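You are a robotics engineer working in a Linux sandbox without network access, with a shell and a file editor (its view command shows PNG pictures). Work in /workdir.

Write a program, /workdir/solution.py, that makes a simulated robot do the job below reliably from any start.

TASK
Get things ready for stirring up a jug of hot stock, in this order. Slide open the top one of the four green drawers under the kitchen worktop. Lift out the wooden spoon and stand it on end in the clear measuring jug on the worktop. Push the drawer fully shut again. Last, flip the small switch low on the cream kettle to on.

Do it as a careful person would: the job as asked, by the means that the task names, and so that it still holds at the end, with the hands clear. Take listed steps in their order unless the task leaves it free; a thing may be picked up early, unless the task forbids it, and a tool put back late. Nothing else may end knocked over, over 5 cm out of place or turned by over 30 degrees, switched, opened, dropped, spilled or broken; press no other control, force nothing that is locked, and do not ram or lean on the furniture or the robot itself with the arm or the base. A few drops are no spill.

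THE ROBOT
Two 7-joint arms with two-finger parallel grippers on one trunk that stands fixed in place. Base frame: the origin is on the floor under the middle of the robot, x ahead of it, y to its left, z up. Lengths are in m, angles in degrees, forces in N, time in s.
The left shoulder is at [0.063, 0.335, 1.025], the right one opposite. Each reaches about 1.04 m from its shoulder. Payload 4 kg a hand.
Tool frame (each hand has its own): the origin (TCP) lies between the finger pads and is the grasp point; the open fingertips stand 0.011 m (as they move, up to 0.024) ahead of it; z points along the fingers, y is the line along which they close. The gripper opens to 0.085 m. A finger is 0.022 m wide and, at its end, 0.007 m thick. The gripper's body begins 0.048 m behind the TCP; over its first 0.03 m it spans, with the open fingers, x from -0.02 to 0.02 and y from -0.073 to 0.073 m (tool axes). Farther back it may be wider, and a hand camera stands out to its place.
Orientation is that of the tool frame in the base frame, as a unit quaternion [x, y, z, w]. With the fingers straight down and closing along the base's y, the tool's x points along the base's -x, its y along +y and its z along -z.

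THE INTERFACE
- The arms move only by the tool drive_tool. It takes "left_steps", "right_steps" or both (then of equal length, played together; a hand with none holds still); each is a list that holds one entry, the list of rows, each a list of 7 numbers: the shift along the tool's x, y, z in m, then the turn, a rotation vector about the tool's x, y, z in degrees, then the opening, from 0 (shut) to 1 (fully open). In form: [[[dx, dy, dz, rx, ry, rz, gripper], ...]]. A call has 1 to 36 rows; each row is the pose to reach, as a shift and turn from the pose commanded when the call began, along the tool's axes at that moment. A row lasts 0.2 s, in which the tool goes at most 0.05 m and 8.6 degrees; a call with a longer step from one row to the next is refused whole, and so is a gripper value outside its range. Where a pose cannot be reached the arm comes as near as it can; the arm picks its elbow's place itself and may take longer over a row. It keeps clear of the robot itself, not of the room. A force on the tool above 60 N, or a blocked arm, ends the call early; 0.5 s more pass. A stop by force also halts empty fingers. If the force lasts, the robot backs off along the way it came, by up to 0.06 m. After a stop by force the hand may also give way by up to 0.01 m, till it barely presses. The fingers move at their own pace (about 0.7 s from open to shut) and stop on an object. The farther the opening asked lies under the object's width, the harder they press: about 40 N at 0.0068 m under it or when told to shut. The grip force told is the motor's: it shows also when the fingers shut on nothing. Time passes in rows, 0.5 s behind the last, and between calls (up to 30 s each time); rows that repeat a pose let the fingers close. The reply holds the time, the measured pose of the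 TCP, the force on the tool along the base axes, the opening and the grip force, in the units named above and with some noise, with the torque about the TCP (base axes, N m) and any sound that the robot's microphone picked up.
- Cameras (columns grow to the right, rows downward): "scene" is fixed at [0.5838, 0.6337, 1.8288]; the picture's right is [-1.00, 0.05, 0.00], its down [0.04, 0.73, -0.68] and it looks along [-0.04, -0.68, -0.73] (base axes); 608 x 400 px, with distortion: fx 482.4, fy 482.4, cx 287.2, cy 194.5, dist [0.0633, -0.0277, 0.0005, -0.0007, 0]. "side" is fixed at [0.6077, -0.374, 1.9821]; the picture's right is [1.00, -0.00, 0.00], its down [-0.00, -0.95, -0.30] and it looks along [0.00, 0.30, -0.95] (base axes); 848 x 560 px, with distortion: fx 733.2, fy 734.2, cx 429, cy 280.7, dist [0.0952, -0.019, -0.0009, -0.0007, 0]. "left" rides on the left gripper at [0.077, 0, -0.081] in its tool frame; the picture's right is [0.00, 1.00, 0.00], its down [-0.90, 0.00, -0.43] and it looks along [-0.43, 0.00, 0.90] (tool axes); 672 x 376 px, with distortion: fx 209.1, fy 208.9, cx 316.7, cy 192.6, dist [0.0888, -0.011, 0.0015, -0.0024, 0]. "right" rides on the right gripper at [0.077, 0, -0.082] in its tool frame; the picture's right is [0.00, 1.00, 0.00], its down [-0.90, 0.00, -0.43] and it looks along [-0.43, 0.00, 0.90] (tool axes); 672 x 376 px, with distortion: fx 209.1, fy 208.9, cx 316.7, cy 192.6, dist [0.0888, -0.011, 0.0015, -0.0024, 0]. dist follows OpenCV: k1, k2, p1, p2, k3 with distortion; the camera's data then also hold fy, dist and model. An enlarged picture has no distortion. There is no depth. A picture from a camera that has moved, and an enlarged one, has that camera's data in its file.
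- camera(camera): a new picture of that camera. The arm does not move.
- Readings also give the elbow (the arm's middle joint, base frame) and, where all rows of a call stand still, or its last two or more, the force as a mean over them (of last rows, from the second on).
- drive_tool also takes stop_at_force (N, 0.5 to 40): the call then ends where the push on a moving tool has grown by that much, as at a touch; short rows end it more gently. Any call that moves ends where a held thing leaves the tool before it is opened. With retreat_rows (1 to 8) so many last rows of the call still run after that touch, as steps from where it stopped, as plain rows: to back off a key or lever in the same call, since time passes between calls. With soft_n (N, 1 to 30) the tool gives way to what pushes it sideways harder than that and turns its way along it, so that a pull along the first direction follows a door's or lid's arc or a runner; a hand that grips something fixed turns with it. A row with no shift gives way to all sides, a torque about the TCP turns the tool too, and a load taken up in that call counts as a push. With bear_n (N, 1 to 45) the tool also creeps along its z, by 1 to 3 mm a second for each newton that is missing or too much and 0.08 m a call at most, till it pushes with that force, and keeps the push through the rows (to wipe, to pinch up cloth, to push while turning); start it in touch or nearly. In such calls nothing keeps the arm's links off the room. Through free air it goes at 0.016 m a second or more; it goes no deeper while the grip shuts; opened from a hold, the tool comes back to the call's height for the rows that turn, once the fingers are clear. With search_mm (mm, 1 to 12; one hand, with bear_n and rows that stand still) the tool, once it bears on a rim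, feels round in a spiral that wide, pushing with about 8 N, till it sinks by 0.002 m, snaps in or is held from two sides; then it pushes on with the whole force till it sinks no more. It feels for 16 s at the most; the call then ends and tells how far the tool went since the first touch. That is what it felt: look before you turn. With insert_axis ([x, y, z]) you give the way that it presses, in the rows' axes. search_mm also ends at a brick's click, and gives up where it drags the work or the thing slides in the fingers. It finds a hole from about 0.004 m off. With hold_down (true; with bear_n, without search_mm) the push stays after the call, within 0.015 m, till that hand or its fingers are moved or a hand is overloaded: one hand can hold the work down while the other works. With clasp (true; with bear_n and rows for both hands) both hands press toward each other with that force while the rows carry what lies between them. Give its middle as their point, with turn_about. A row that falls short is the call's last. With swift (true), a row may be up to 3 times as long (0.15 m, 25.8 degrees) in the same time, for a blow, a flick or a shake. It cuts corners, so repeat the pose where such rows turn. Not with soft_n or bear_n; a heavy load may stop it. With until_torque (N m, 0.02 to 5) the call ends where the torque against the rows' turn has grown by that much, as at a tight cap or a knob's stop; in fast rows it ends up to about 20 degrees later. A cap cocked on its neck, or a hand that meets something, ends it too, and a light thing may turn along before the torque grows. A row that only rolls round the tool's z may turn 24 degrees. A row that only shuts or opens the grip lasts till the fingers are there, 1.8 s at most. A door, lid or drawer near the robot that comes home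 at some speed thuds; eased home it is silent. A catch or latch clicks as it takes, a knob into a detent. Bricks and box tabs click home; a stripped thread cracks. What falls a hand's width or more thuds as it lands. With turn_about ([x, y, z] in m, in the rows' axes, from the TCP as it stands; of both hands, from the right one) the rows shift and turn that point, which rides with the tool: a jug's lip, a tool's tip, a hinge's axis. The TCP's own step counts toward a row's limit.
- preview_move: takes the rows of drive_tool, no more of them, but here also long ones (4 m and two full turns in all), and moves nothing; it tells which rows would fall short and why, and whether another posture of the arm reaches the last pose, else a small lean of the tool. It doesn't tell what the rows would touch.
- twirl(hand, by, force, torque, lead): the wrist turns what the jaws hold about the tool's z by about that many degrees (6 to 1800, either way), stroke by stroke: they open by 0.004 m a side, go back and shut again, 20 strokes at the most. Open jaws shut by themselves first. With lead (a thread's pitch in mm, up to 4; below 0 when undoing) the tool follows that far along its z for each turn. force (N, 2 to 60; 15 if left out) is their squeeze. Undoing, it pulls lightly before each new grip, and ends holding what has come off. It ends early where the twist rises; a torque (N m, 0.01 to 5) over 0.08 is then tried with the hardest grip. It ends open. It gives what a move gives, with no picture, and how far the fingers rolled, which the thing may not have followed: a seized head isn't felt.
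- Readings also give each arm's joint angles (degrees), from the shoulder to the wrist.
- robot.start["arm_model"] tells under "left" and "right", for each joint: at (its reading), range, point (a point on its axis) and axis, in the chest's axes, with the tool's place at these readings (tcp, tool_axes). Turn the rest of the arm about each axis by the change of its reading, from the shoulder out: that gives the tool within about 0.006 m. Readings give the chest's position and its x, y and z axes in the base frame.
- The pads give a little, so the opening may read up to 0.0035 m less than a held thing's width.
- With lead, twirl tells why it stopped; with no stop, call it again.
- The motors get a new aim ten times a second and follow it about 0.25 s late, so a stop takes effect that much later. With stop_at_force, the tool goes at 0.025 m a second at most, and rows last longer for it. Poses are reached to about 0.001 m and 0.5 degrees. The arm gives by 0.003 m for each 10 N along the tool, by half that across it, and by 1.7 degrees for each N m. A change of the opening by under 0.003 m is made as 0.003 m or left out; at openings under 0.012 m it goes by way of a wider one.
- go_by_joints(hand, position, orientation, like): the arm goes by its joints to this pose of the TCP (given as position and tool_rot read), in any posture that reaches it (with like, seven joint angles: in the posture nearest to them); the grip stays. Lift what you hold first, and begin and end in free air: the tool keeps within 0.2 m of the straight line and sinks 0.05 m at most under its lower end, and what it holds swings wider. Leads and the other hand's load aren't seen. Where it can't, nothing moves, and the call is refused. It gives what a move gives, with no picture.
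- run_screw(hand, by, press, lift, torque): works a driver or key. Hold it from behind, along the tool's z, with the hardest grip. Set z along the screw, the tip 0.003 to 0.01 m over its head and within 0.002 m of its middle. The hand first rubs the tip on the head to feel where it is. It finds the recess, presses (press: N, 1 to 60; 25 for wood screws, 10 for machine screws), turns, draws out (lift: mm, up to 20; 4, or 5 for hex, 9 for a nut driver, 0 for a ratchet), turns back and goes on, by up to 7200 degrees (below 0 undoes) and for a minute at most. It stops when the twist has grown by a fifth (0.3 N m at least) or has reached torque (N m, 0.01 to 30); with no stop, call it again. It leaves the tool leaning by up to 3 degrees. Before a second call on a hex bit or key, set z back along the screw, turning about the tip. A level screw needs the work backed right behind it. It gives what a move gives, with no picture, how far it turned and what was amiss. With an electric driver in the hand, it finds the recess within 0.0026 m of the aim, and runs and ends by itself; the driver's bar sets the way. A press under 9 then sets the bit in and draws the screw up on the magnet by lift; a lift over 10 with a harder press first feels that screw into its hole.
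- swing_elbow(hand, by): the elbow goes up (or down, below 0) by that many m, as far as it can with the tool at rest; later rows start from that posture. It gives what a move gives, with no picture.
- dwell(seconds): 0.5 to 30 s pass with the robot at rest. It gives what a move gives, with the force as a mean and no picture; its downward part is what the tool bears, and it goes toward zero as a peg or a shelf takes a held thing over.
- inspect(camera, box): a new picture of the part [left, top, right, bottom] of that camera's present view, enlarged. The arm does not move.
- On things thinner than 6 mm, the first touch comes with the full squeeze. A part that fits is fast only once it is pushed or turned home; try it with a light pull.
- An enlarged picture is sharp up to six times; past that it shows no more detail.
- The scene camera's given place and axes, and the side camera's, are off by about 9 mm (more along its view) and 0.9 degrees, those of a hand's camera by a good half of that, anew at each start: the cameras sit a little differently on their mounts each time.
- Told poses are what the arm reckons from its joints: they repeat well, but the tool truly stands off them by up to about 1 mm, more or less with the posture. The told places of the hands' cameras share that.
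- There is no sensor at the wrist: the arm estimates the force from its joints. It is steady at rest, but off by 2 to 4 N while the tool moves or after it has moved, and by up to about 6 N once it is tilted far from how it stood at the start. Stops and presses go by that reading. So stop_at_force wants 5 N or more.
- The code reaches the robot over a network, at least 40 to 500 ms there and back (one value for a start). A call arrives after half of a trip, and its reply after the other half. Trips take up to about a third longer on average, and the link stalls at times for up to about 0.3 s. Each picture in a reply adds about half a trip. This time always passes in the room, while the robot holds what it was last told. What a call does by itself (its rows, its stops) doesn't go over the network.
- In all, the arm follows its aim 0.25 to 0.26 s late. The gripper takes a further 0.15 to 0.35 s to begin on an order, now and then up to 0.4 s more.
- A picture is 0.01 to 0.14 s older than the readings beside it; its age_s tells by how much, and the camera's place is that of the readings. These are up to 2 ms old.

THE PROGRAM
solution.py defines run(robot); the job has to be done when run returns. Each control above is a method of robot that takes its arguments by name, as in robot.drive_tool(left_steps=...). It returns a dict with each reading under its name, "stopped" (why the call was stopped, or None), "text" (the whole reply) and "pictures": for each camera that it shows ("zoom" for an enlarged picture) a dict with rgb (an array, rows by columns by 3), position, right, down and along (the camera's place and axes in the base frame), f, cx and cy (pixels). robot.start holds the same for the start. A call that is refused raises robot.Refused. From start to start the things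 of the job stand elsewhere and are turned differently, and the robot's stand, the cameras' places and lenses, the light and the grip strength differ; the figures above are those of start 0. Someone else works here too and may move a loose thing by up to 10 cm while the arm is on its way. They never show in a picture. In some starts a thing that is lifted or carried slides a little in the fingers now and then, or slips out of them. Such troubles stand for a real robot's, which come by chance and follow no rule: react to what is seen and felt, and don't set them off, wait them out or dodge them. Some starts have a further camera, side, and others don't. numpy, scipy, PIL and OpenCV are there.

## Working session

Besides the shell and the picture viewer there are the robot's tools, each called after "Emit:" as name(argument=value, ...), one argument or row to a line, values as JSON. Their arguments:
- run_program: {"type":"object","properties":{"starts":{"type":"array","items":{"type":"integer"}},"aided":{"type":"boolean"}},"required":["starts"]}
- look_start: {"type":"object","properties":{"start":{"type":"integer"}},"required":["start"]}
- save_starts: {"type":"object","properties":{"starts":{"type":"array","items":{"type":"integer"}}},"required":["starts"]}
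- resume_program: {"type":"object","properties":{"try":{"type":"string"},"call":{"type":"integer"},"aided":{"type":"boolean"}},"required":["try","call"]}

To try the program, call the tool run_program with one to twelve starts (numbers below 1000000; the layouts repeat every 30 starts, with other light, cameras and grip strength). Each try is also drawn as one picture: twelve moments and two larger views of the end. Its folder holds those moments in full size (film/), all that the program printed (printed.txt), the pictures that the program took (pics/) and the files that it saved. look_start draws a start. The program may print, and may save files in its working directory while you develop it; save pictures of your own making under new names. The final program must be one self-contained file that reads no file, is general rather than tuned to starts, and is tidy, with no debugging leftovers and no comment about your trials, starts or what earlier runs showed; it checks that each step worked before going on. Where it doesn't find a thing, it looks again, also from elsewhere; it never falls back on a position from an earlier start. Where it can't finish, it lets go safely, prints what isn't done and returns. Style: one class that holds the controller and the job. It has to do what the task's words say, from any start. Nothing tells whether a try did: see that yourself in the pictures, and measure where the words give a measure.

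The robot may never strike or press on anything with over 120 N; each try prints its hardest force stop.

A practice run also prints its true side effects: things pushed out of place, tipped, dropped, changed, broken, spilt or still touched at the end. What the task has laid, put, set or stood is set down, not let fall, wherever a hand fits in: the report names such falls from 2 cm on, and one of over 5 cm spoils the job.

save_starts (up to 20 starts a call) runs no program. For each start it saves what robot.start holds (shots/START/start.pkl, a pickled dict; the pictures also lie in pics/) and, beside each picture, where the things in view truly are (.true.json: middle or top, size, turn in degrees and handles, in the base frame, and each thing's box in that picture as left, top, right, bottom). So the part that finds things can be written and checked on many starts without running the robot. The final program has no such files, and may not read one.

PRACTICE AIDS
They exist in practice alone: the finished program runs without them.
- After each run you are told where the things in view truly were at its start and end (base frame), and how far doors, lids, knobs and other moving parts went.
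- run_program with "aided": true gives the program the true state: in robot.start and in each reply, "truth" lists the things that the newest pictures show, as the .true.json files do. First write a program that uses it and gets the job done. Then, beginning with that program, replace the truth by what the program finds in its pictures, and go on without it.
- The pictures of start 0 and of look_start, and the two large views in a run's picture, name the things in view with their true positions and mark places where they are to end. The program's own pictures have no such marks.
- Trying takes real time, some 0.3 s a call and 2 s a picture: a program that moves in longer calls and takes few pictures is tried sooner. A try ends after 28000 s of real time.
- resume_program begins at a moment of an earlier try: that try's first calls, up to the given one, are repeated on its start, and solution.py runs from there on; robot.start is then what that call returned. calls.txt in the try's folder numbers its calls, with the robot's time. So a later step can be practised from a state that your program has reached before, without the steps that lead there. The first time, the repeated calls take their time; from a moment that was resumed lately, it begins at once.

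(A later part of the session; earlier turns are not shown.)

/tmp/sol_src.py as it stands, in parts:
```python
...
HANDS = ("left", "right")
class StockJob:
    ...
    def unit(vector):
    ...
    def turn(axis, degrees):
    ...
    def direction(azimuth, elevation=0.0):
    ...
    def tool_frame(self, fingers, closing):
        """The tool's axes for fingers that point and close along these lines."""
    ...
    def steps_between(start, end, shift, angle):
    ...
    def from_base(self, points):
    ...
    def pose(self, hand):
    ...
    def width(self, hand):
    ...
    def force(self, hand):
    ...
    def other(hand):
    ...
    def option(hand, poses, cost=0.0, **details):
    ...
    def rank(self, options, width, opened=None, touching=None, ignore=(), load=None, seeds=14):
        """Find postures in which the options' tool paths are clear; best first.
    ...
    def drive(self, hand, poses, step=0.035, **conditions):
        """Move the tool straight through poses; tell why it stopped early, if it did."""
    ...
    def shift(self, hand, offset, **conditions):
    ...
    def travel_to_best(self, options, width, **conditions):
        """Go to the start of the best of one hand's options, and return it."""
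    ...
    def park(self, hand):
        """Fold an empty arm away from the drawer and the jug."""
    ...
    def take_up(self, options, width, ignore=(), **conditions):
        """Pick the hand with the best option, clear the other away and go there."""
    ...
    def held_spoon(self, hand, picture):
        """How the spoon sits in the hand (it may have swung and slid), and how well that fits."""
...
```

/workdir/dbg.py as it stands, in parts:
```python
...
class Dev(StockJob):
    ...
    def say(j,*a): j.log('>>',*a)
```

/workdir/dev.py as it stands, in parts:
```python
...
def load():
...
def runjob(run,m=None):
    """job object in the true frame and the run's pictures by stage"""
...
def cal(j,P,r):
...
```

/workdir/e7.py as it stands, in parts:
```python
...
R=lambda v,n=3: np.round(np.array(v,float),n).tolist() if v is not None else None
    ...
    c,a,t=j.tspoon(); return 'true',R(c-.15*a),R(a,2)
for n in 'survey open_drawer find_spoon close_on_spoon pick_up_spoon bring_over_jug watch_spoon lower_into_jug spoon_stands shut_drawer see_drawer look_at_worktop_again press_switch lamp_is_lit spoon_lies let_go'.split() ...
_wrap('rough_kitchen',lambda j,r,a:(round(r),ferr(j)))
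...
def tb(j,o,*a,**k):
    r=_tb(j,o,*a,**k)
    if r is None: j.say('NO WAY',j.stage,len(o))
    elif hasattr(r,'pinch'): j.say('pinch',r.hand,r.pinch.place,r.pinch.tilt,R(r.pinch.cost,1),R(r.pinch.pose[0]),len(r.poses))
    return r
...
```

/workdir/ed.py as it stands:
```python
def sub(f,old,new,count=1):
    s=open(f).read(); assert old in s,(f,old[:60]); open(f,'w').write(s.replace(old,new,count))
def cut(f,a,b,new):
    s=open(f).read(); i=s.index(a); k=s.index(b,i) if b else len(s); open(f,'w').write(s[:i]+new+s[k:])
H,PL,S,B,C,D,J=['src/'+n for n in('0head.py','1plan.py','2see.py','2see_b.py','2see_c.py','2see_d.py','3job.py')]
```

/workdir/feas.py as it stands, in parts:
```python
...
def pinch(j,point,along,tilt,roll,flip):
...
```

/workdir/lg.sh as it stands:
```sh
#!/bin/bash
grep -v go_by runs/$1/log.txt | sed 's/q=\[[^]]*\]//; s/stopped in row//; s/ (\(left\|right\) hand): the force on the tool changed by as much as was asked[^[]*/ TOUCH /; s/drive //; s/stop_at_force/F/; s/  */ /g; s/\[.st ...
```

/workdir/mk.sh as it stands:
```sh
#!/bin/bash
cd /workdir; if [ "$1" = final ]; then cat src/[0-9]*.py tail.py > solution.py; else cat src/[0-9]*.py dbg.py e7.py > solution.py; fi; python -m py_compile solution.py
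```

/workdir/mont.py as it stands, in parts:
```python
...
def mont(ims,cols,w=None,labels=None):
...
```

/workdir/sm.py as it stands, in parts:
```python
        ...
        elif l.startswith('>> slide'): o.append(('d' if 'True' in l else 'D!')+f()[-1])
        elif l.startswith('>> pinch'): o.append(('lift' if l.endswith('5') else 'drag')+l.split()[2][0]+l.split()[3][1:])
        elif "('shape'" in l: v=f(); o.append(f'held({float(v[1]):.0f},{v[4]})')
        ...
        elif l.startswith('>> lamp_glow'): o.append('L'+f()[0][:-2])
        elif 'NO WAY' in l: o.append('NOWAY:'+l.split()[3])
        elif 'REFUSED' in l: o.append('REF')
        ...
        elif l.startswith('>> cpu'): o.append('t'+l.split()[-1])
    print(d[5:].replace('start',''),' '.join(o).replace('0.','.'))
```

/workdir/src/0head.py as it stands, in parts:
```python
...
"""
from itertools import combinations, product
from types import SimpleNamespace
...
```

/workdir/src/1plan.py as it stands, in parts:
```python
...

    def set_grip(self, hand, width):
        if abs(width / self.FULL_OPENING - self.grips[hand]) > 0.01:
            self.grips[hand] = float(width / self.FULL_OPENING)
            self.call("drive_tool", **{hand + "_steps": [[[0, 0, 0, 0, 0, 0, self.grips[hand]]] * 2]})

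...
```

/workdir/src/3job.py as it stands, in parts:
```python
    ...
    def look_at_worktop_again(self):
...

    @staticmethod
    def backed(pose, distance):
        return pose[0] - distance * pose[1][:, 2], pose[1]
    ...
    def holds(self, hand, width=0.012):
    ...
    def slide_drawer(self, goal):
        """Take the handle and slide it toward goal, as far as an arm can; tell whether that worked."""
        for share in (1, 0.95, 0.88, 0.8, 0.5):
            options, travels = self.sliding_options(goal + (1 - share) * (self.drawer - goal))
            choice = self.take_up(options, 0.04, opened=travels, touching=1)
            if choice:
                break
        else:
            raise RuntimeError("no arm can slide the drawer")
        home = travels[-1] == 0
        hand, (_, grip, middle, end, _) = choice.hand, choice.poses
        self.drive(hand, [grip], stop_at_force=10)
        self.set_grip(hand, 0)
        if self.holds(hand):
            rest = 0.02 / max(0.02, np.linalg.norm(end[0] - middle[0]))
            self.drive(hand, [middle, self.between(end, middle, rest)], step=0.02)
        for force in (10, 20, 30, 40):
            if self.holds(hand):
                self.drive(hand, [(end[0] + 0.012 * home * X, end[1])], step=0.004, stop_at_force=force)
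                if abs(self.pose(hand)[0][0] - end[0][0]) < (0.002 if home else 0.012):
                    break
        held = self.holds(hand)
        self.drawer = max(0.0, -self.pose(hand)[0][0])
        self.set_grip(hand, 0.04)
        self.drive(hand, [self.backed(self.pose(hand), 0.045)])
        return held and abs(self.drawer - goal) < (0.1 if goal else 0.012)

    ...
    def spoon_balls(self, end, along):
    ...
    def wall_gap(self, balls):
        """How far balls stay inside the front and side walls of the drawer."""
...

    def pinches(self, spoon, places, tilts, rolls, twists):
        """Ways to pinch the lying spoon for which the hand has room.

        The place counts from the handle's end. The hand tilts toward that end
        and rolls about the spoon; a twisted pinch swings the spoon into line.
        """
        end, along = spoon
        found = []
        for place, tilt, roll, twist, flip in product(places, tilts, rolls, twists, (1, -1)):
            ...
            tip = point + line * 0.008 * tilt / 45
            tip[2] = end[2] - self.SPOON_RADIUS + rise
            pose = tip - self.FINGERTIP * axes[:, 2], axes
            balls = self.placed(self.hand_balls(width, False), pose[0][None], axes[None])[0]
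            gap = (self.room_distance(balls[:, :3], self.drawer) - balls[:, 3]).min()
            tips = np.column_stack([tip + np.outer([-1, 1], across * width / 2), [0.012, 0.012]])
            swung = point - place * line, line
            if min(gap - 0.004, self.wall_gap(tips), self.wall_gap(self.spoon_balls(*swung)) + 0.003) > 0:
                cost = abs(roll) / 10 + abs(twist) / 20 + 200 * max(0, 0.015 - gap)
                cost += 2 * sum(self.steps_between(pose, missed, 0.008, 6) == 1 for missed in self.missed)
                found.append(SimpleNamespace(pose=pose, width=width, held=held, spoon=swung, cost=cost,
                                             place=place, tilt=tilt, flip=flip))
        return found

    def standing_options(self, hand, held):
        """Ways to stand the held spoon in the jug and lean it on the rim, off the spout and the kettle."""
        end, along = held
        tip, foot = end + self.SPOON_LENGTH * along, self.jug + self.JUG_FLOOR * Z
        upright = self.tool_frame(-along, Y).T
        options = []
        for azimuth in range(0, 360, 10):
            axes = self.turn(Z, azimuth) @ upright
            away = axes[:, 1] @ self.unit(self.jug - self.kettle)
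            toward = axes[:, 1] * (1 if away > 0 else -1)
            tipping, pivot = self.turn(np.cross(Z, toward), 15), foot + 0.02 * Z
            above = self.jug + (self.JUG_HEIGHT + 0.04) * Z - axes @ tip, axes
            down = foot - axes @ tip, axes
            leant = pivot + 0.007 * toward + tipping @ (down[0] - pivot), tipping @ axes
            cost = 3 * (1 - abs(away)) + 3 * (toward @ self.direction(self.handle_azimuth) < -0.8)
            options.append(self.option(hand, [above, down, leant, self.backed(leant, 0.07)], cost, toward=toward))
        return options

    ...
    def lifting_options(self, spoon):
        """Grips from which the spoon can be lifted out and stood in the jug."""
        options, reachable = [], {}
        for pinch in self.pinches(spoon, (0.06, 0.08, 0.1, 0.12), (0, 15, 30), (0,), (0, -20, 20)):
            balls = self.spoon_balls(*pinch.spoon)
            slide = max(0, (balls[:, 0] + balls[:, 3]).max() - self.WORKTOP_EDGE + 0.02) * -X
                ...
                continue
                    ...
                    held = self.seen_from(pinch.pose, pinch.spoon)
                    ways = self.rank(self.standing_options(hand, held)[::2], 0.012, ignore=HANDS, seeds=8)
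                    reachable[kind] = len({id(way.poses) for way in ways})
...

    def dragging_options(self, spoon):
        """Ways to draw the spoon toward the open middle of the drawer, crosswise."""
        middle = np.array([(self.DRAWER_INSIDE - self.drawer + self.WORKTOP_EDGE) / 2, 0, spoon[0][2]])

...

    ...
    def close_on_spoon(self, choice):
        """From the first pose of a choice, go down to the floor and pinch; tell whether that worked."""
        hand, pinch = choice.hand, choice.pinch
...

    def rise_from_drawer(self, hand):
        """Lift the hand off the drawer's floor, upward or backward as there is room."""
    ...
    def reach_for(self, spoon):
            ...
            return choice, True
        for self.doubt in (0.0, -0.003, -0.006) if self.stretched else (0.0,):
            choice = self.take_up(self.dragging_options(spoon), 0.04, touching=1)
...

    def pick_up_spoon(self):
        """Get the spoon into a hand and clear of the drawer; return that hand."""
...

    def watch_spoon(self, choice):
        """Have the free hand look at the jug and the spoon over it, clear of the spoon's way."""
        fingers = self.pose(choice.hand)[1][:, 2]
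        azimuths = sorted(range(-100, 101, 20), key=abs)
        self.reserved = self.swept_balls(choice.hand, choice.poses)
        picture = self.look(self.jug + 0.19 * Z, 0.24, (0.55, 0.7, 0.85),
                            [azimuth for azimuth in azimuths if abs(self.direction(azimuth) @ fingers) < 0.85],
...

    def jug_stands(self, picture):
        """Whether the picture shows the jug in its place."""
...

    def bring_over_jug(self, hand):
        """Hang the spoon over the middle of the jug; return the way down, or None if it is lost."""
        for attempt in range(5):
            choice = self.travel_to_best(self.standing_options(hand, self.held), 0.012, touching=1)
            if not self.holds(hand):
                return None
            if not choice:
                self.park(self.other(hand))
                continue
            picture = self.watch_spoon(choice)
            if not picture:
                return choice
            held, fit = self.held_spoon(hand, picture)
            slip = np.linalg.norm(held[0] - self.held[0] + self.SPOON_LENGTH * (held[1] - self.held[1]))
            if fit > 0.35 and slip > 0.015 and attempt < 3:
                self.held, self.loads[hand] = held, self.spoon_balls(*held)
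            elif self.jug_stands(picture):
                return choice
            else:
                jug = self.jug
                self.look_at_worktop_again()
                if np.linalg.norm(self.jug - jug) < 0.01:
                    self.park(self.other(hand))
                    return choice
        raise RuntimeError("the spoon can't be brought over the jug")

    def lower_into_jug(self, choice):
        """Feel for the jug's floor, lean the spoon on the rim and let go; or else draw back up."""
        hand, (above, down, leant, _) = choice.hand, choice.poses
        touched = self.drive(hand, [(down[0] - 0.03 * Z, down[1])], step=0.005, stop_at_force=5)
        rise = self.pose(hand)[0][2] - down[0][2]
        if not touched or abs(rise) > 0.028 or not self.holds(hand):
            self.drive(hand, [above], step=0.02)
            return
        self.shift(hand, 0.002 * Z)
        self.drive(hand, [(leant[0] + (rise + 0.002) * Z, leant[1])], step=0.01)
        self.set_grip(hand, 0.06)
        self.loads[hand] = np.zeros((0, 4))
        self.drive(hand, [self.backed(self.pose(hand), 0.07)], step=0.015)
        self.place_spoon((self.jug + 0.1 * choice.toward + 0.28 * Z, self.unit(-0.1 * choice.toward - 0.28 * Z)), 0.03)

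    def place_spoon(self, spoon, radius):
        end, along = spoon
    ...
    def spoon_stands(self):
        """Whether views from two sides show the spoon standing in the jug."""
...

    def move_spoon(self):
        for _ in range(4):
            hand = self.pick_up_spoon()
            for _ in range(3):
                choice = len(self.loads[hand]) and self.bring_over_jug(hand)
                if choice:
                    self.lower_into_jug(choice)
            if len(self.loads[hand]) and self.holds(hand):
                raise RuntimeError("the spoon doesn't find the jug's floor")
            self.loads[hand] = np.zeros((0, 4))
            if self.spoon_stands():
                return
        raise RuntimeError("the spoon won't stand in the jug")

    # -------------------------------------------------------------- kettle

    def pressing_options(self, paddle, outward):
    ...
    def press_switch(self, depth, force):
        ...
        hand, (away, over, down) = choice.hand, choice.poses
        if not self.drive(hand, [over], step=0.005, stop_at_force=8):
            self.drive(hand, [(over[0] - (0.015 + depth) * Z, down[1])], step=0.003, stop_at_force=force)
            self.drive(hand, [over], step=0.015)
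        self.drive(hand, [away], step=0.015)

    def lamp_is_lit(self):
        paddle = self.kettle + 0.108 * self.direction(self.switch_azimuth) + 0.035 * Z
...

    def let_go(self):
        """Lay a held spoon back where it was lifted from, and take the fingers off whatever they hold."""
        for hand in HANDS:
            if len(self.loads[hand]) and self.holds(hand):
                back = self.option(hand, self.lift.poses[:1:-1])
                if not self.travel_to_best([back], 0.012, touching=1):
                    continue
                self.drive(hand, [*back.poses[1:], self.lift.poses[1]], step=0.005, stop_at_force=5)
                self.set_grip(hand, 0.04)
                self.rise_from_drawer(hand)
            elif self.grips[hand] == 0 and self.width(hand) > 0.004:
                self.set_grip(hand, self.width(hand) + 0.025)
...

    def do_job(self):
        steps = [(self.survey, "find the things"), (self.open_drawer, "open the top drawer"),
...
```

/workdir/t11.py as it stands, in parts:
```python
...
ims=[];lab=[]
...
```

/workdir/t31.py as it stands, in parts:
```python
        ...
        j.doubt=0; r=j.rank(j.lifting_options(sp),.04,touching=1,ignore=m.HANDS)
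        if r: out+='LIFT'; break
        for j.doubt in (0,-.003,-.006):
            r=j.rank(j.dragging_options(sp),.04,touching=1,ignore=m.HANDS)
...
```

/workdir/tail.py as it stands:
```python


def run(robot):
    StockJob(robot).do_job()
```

```bash
cd /workdir && ./lg.sh 017_start33 150 | sed -n '17,52p'; echo; ./lg.sh 017_start30 150 | grep -A22 'look_at_worktop_again' | head -24; cat t11.py; python - <<'EOF'
from dev import *
from mont import mont
m=load(); ims=[]
j,P=runjob('017_start44',m); cal(j,P,'017_start44')
for p in P:
    if p['stage']=='watch_spoon':
        im=p['rgb'][...,::-1].copy(); t=p['truth'].get('wooden spoon'); print(t and (j.from_base(t['centre']),j.unit(j.from_base(t['centre'])-j.from_base(t['handles'][0])))); ims.append(im)
        j.readings.update(p['read']); print(j.pose('right'))
j,P=runjob('017_start30',m)
ims+=[p['rgb'][...,::-1].copy() for p in P if p['stage']=='lamp_is_lit']
cv2.imwrite('v/a.png',mont(ims,2,640))
EOF
```

```text
>> find_spoon
 #53 t=137.4 l p=[-.363 -.027 .822] F=[ 1.5 -4. -5.7] w=.0848 
>> lying_spoon ([-.205,-.04,.766],[.51,.86,.0],[27.96,.8],('true',[-.205,-.04,.764],[.5,.86,.02]))
 #58 t=154.6 l p=[-.214 . 1.119] F=[ .1 -1.9 -.5] w=.0405 
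>> pinch left .08 15 .0 [-.166,.026,.786] 5
>> spoon_lies
>> lying_spoon ([-.204,-.039,.766],[.5,.87,.0],[24.0,.69],('true',[-.205,-.04,.764],[.5,.86,.02]))
>> close_on_spoon
 #61 t=161.7 l p=[-.174 .012 .844] F=[ 1.3 -1.2 -1.5] w=.0364 
 #62 t=165.7 l p=[-.166 .026 .786] F=[ .4 -1.2 -1.3] w=.036 {'F': 8} 
 #63 t=167.5 l p=[-.166 .026 .786] F=[-. .2 -.7] w=.0124 
 #64 t=170.0 l p=[-.166 .026 .901] F=[ .6 -2.5 -1.2] w=.0 10 (left hand): the held thing left the tool; the commanded pose is now the measured one [
 #65 t=171.8 l p=[-.166 .026 .901] F=[ .6 -2.6 -1.6] w=.036 
 #66 t=173.2 l p=[-.167 .026 .956] F=[ .4 -1.5 -1.5] w=.036 
>> find_spoon
 #67 t=176.2 l p=[-.166 .026 .956] F=[ .4 -1.7 -1.3] w=.0852 
>> lying_spoon ([-.215,-.059,.766],[.52,.85,.0],[28.32,.81],('true',[-.216,-.057,.764],[.54,.84,.02]))
 #70 t=184.0 l p=[-.229 .04 1.111] F=[-.4 -1.8 -.2] w=.0405 
>> pinch left .08 15 .0 [-.175,.006,.786] 5
>> spoon_lies
>> lying_spoon ([-.215,-.061,.766],[.4,.92,.0],[-13.42,-.67],('true',[-.171,-.066,.764],[.61,.8,.02]))
>> find_spoon
 #74 t=191.5 l p=[-.184 -.007 .844] F=[ 1.1 -2.1 -1.9] w=.0852 
>> lying_spoon ([-.175,-.069,.766],[.62,.79,.0],[28.31,.81],('true',[-.171,-.066,.764],[.61,.8,.02]))
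 #78 t=200.8 l p=[-.229 .04 1.112] F=[-.6 -3.6 1.1] w=.0405 
>> pinch left .08 15 .0 [-.128,-.009,.786] 5
>> spoon_lies
>> lying_spoon ([-.177,-.073,.766],[.62,.79,.0],[23.56,.68],('true',[-.171,-.066,.764],[.61,.8,.02]))
>> close_on_spoon
 #82 t=207.1 l p=[-.138 -.021 .844] F=[-.4 -2.2 -1.1] w=.0364 
 #83 t=211.1 l p=[-.129 -.008 .785] F=[ 1.2 -.5 -.4] w=.0364 {'F': 8} 
 #84 t=212.9 l p=[-.128 -.008 .786] F=[ .6 -1.5 -.4] w=.0124 
 #85 t=216.5 l p=[-.168 -.008 .936] F=[-.1 -2.2 -4.2] w=.0124 
>> bring_over_jug
>> watch_spoon
>> match ('shape',1,[-.681,.004,-.001],.78)

>> look_at_worktop_again
>> match ('jug_body',2,[.068,-.29,.0],.42)
>> match ('kettle_body',2,[.255,-.125,.0],.65)
>> press_switch
 #113 t=289.2 l p=[-.065 -.151 1.261] F=[1.1 2.2 . ] w=.0 
 #118 t=301.3 l p=[ .175 -.198 .988] F=[-1.4 2.6 .3] w=.0 {'F': 8} 
 #119 t=303.9 l p=[ .175 -.198 .969] F=[-1.3 3.9 6.7] w=.0 {'F': 20} 
 #120 t=304.9 l p=[ .175 -.199 .978] F=[-.4 1.1 -.4] w=.0 
 #121 t=306.5 l p=[ .14 -.157 1.014] F=[ .2 1.2 -.8] w=.0 
>> lamp_is_lit
 #122 t=308.9 l p=[ .14 -.157 1.015] F=[-.8 1.2 .5] w=.0851 
>> lamp_glow -2.0
>> lamp_glow -13.0
>> look_at_worktop_again
>> match ('jug_body',2,[.069,-.289,.0],.42)
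>> match ('kettle_body',2,[.255,-.125,.0],.67)
>> press_switch
 #133 t=335.8 l p=[-.097 -.168 1.235] F=[-.4 1.6 .7] w=.0 
 #136 t=344.9 l p=[ .174 -.199 .987] F=[.9 2.5 .6] w=.0 {'F': 8} 
 #137 t=347.5 l p=[ .175 -.198 .961] F=[-1.6 3.3 3. ] w=.0 {'F': 30} ['heard: click']
 #138 t=348.6 l p=[ .175 -.199 .984] F=[-.3 .6 -.5] w=.0 
 #139 t=350.2 l p=[ .14 -.157 1.015] F=[-1. 1. .2] w=.0 
>> lamp_is_lit
 #140 t=352.6 l p=[ .14 -.157 1.014] F=[-1.2 .4 -.1] w=.0851 
from dev import *
from mont import mont
import sys
m=load(); X,Y,Z=np.eye(3)
ims=[];lab=[]
def crop(j,p,c,rad,pts,S=440):
    q=j.project(p,c[None])[0]; eye=j.viewpoint(p)[0]; R=p['f']*rad/np.linalg.norm(c-eye); k=S/2/R
    M=np.array([[k,0,S/2-k*q[0]],[0,k,S/2-k*q[1]]]); im=cv2.warpAffine(p['rgb'][...,::-1].copy(),M,(S,S),flags=cv2.INTER_CUBIC)
    for a in j.project(p,pts)*k+M[:,2]: cv2.circle(im,tuple(np.round(a).astype(int)),1,(0,0,255),-1)
    return im
if __name__=='__main__':
  for r,sts in (('011_start24',('call0','calr1','watch')),('011_start29',('calr1','calr2','calr3'))):
    j,P=runjob(r,m); cal(j,P,r); c=np.array([.067,-.29,.91]); ring=np.array([j.direction(a) for a in range(0,360,20)])
    pts=np.vstack([c+.05*ring,c+.06*ring+.145*Z,c+np.array([[0,.06,.125],[0,.085,.12],[0,.095,.1],[0,.095,.06],[0,.095,.025]])])
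    for p in [p for p in P if p['stage'] in sts]:
        ims.append(crop(j,p,c+.075*Z,.12,pts)); lab.append(r[4:]+p['stage'])
  cv2.imwrite('v/a.png',mont(ims,3,None,lab))
(array([ 0.083, -0.306,  1.246]), array([ 0.22056086, -0.22056086, -0.95010832]))
(array([ 0.0477, -0.2734,  1.3206]), array([[ 0.38538526, -0.64560024,  0.65930155],
       [-0.32166584, -0.76366681, -0.55977146],
       [ 0.8648753 ,  0.00365288, -0.50197348]]))
```

View /workdir/v/a.png

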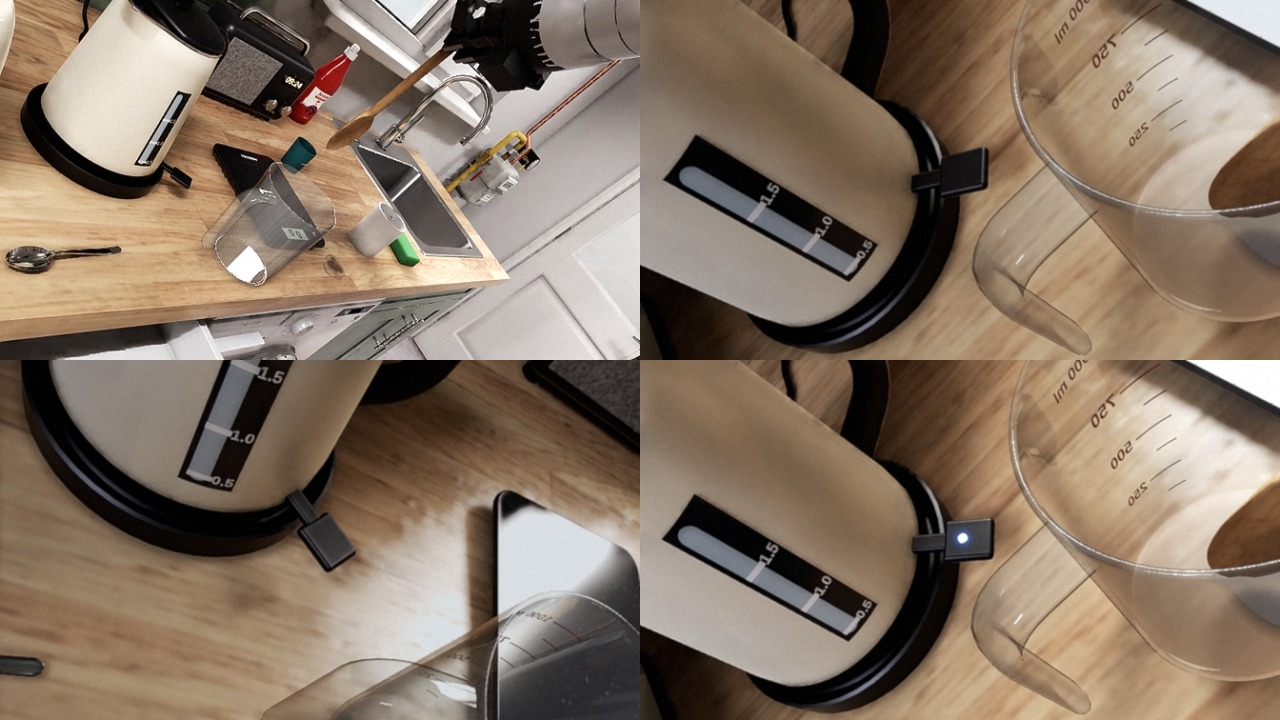

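```bash
cd /workdir && cp -r src src_bak3 && cat > /tmp/e.py <<'EOF'
import sys; sys.path.insert(0,'/workdir')
from ed import *
# twisted pinches
sub(J,"cost = abs(roll) / 10 + abs(twist) / 20 + 200","cost = abs(roll) / 10 + abs(twist) * (20 + abs(tilt)) / 500 + 200")
sub(J,"(0.06, 0.08, 0.1, 0.12), (0, 15, 30), (0,), (0, -20, 20))","(0.06, 0.08, 0.1, 0.12), (0, 15, 30), (0,), (0,))")
cut(J,'    def standing_options(self','    @staticmethod\n    def seen_from','''    def standing_options(self, hand, held, slants):
        """Ways to stand the held spoon in the jug and lean it on the rim, off the spout and the kettle.

        It may enter at a slant and come upright on its way down.
        """
        end, along = held
        tip, foot = end + self.SPOON_LENGTH * along, self.jug + self.JUG_FLOOR * Z
        upright = self.tool_frame(-along, Y).T
        options = []
        for azimuth, slant in product(range(0, 360, 10), slants):
            axes = self.turn(Z, azimuth) @ upright
            away = axes[:, 1] @ self.unit(self.jug - self.kettle)
            toward = axes[:, 1] * (1 if away > 0 else -1)
            slanted = self.turn(self.unit(np.cross(axes[:, 2], Z)), slant) @ axes
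            above = self.jug + (self.JUG_HEIGHT + 0.04) * Z - slanted @ tip, slanted
            down = foot - axes @ tip, axes
            tipping, pivot = self.turn(np.cross(Z, toward), 15), foot + 0.02 * Z
            leant = pivot + 0.007 * toward + tipping @ (down[0] - pivot), tipping @ axes
            poses = [above, (down[0] + 0.04 * Z, axes), down, leant, self.backed(leant, 0.07)]
            cost = 3 * (1 - abs(away)) + 3 * (toward @ self.direction(self.handle_azimuth) < -0.8) + abs(slant) / 8
            options.append(self.option(hand, poses, cost, toward=toward))
        return options

''')
sub(J,"self.standing_options(hand, held)[::2]","self.standing_options(hand, held, (0,))[::2]")
sub(J,'''    def dragging_options(self, spoon):
        """Ways to draw the spoon toward the open middle of the drawer, crosswise."""
''','''    def raking_options(self, spoon):
        """Ways to set the fingertips down behind a crosswise spoon and draw it forward."""
        end, along = spoon
        behind = np.cross(Z, along) * (1 if along[1] < 0 else -1)
        room = (end + 0.15 * along)[0] - (self.DRAWER_INSIDE - self.drawer + self.WORKTOP_EDGE) / 2
        options = []
        for place, tilt, flip, pull in product((0.17, 0.14, 0.11), (20, 30, 40), (1, -1), (0.13, 0.09, 0.06, 0.035)):
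            way = -pull * behind
            if behind[0] < 0.7 or -way[0] > room or self.wall_gap(self.spoon_balls(end + way, along)) < 0.015:
                continue
            axes = self.tool_frame(self.turn(np.cross(behind, Z), tilt) @ -Z, flip * along)
            tip = end + place * along + 0.029 * behind + (0.011 * abs(axes[2, 0]) - self.SPOON_RADIUS) * Z
            pose = tip - self.FINGERTIP * axes[:, 2], axes
            drawn = pose[0] + way - 0.012 * behind, axes
            poses = [self.backed(pose, 0.06), pose, drawn, self.backed(drawn, 0.055)]
            cost = 15 * (0.3 - place - pull) + tilt / 40 + 2 * self.misses(pose)
            options += [self.option(hand, poses, cost, pinch=SimpleNamespace(pose=pose, width=0.04, held=0, place=place))
                        for hand in HANDS]
        return options

    def dragging_options(self, spoon):
        """Ways to pinch the spoon and draw it toward the open middle of the drawer, crosswise."""
''')
sub(J,"""                cost += 2 * sum(self.steps_between(pose, missed, 0.008, 6) == 1 for missed in self.missed)
                found.append(SimpleNamespace(pose=pose, width=width, held=held, spoon=swung, cost=cost,
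                                             place=place, tilt=tilt, flip=flip))
""","""                found.append(SimpleNamespace(pose=pose, width=width, held=held, spoon=swung, place=place, tilt=tilt,
                                             flip=flip, cost=cost + 2 * self.misses(pose)))
""")
sub(J,"    def pinches(self, spoon,",'''    def misses(self, pose):
        """How often the spoon was missed from about this pose."""
        return sum(self.steps_between(pose, missed, 0.015, 8) == 1 for missed in self.missed)

    def pinches(self, spoon,''')
sub(J,'''        """From the first pose of a choice, go down to the floor and pinch; tell whether that worked."""''','''        """Go down to the floor and, unless it is to rake, pinch; tell whether that worked."""''')
sub(J,"""        self.set_grip(hand, 0)
        return self.holds(hand, pinch.held)""","""        if pinch.held:
            self.set_grip(hand, 0)
        return self.holds(hand, pinch.held or pinch.width)""")
cut(J,"        for self.doubt in (0.0, -0.003, -0.006) if self.stretched","    def pick_up_spoon","""        choice = self.take_up(self.raking_options(spoon), 0.04, touching=1)
        for self.doubt in (0.0, -0.003, -0.006) if self.stretched else (0.0,):
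            choice = choice or self.take_up(self.dragging_options(spoon), 0.04, touching=1)
            if choice:
                break
        return choice, False

""")
sub(J,"(0.55, 0.7, 0.85),","(0.55, 0.7, 0.85, 1.0, 1.15),")
sub(J,"sorted(range(-100, 101, 20), key=abs)","sorted(range(-105, 106, 15), key=abs)")
cut(J,'    def bring_over_jug(self','    def place_spoon','''    def bring_over_jug(self, hand):
        """Hang the spoon over the middle of the jug; return the way down, if that worked."""
        for attempt in range(5):
            options = self.standing_options(hand, self.held, (0, 15, 30, -15))
            choice = self.travel_to_best(options, 0.012, touching=1)
            if not choice:
                self.park(self.other(hand))
                choice = self.travel_to_best(options, 0.012, touching=1)
            if not choice or not self.holds(hand):
                return None
            picture = self.watch_spoon(choice)
            if not picture:
                return choice
            held, fit = self.held_spoon(hand, picture)
            slip = np.linalg.norm(held[0] - self.held[0] + self.SPOON_LENGTH * (held[1] - self.held[1]))
            if fit > 0.35 and slip > 0.013 and attempt < 3:
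                self.held, self.loads[hand] = held, self.spoon_balls(*held)
            elif self.jug_stands(picture):
                return choice
            else:
                jug = self.jug
                self.look_at_worktop_again()
                if np.linalg.norm(self.jug - jug) < 0.01:
                    self.park(self.other(hand))
                    return choice
        return None

    def lower_into_jug(self, choice):
        """Feel for the jug's floor, lean the spoon on the rim and let go; or else draw back up."""
        hand, (above, inside, down, leant, _) = choice.hand, choice.poses
        touched = (self.drive(hand, [inside], step=0.005, stop_at_force=5)
                   or self.drive(hand, [(down[0] - 0.03 * Z, down[1])], step=0.004, stop_at_force=5))
        rise = self.pose(hand)[0][2] - down[0][2]
        if not touched or abs(rise) > 0.028 or not self.holds(hand):
            self.drive(hand, [above] if rise > 0.04 else [inside, above], step=0.02)
            return False
        self.shift(hand, 0.002 * Z)
        self.drive(hand, [(leant[0] + (rise + 0.002) * Z, leant[1])], step=0.01)
        self.set_grip(hand, 0.06)
        self.loads[hand] = np.zeros((0, 4))
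        self.drive(hand, [self.backed(self.pose(hand), 0.07)], step=0.015)
        self.place_spoon((self.jug + 0.1 * choice.toward + 0.28 * Z, self.unit(-0.1 * choice.toward - 0.28 * Z)), 0.03)
        return True

    def lay_back(self, hand):
        """Put the held spoon down in the drawer again."""
        low, high = self.lift.poses[-2:]
        if not self.travel_to_best([self.option(hand, [high, low])], 0.012, touching=1):
            raise RuntimeError("the spoon can't be laid back")
        self.drive(hand, [(low[0] - 0.01 * Z, low[1])], step=0.005, stop_at_force=8)
        self.set_grip(hand, 0.04)
        self.loads[hand] = np.zeros((0, 4))
        self.rise_from_drawer(hand)

''')
cut(J,'    def move_spoon(self','    # -------------------------------------------------------------- kettle','''    def move_spoon(self):
        for _ in range(4):
            hand = self.pick_up_spoon()
            for _ in range(3):
                choice = self.holds(hand) and self.bring_over_jug(hand)
                if not choice or self.lower_into_jug(choice):
                    break
            if self.holds(hand):
                self.lay_back(hand)
                continue
            self.loads[hand] = np.zeros((0, 4))
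            if self.spoon_stands():
                return
        raise RuntimeError("the spoon won't stand in the jug")

''')
cut(J,"        if not self.drive(hand, [over], step=0.005, stop_at_force=8):\n            self.drive(hand, [(over[0]","    def lamp_is_lit","""        if not self.drive(hand, [over], step=0.005, stop_at_force=8):
            self.press_to(hand, (over[0] - (0.015 + depth) * Z, down[1]), force, 0.003)
            self.press_to(hand, over, 40, 0.005)
        self.drive(hand, [away], step=0.015)

""")
sub(PL,"    def set_grip(self",'''    def press_to(self, hand, pose, force, step):
        """Drive to a pose, making up for what the arm gives, with no more than that added force."""
        resting = self.force(hand)
        for _ in range(3):
            left = force - np.linalg.norm(self.force(hand) - resting)
            if (left < 5 or np.linalg.norm(self.pose(hand)[0] - pose[0]) < 0.003
                    or self.drive(hand, [pose], step=step, stop_at_force=float(left))):
                return

    def set_grip(self''')
cut(J,"    def let_go(self):","    def do_job",'''    def let_go(self):
        """Lay a held spoon back in the drawer, and take the fingers off whatever else they hold."""
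        for hand in HANDS:
            if len(self.loads[hand]) and self.holds(hand):
                with suppress(RuntimeError):
                    self.lay_back(hand)
            elif self.grips[hand] == 0 and self.width(hand) > 0.004:
                self.set_grip(hand, min(self.width(hand) + 0.025, self.FULL_OPENING))
                self.drive(hand, [self.backed(self.pose(hand), 0.045)], stop_at_force=10)

''')
sub(H,"from itertools import","from contextlib import suppress\nfrom itertools import")
sub('e7.py',"j.say('pinch',r.hand,r.pinch.place,r.pinch.tilt,R(r.pinch.cost,1),R(r.pinch.pose[0]),len(r.poses))","j.say('pinch',r.hand,r.pinch.place,getattr(r.pinch,'tilt',''),R(r.pinch.width),R(r.pinch.pose[0]),len(r.poses))")
sub('e7.py',"spoon_lies let_go'","spoon_lies let_go lay_back'")
sub('sm.py',"('lift' if l.endswith('5') else 'drag')","{'5':'lift','4':'rake','8':'drag'}[l[-1]]")
sub('sm.py',"        elif 'NO WAY' in l","        elif l=='>> lay_back': o.append('LAYBACK')\n        elif 'NO WAY' in l")
sub('sm.py',"' '.join(o).replace('0.','.')","re.sub(r'(?<![0-9])0\\.','.',' '.join(o))")
sub('t31.py',"        for j.doubt in (0,","""        r=j.rank(j.raking_options(sp),.04,touching=1,ignore=m.HANDS)
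        if r: c=r[0]; w=c.poses[2][0]-c.poses[1][0]; sp=sp[0]+w-.012*j.unit(w),sp[1]; out+='rake | '; continue
        for j.doubt in (0,""")
sub('t31.py',"if r: out+='LIFT'; break","if r: out+='LIFT'; break")
EOF
python /tmp/e.py; ./mk.sh; (timeout 500 python t31.py 1 30 > /tmp/a1.txt &  timeout 500 python t31.py 2 30 > /tmp/a2.txt; wait); cat /tmp/a1.txt /tmp/a2.txt | grep -v ') LIFT'; cat /tmp/a?.txt | wc -l
```

```text
10 d=0.46 (0.42,0.03,-86) rake | LIFT 1
18 d=0.27 (0.42,0.00,4) 0.024/45/w36/0 | 0.04/15/w47/0 | LIFT 7
29 d=0.27 (0.43,0.11,-10) 0.016/45/w36/0 | 0.04/30/w36/0 | LIFT 8
29 d=0.27 (0.29,0.03,-171) 0.263/0/w72/0 | LIFT 6
28 d=0.46 (0.43,0.05,-92) rake | LIFT 1
20 d=0.27 (0.22,0.10,-157) 0.2/0/w36/0 | LIFT 5
9 d=0.26 (0.38,0.05,-25) 0.016/40/w36/0 | 0.04/15/w36/0 | LIFT 7
2 d=0.28 (0.27,-0.02,59) rake | LIFT 1
20 d=0.27 (0.27,-0.02,-48) rake | rake | 0.12/0/w36/0 | LIFT 5
29 d=0.27 (0.32,-0.11,167) 0.263/-15/w72/0 | LIFT 5
17 d=0.46 (0.43,0.05,126) rake | LIFT 1
20 d=0.27 (0.36,-0.03,6) 0.016/15/w36/0 | LIFT 6
23 d=0.46 (0.43,-0.02,141) 0.2/-15/w36/0 | LIFT 7
2 d=0.28 (0.26,0.01,-102) 0.2/-15/w73/0 | LIFT 3
20 d=0.27 (0.20,-0.10,37) 0.12/0/w36/0 | LIFT 5
3 d=0.36 (0.33,0.04,2) 0.04/0/w36/0 | LIFT 7
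13 d=0.46 (0.40,-0.03,171) 0.2/0/w36/0 | LIFT 10
18 d=0.27 (0.33,-0.06,-142) 0.263/-30/w72/0 | LIFT 4
17 d=0.46 (0.44,0.05,-106) rake | 0.2/0/w47/0 | LIFT 5
3 d=0.36 (0.35,0.06,141) 0.263/0/w72/0 | LIFT 6
21 d=0.46 (0.46,0.06,86) 0.08/45/w59/0 | LIFT 5
7 d=0.46 (0.46,-0.07,-87) 0.08/45/w73/0 | LIFT 4
60
```

```bash
cd /workdir && python - <<'EOF'
from ed import *
sub(J,"(20, 30, 40), (1, -1), (0.13,","(20, 30, 40, 50), (1, -1), (0.13,")
sub(J,"tip = end + place * along + 0.029 * behind + (0.011 * abs(axes[2, 0]) - self.SPOON_RADIUS) * Z","tip = (end + place * along + (0.02 + 0.012 * np.tan(np.radians(tilt))) * behind\n                   + (0.011 * abs(axes[2, 0]) - self.SPOON_RADIUS) * Z)")
EOF
./mk.sh
```

```text
(no output)
```

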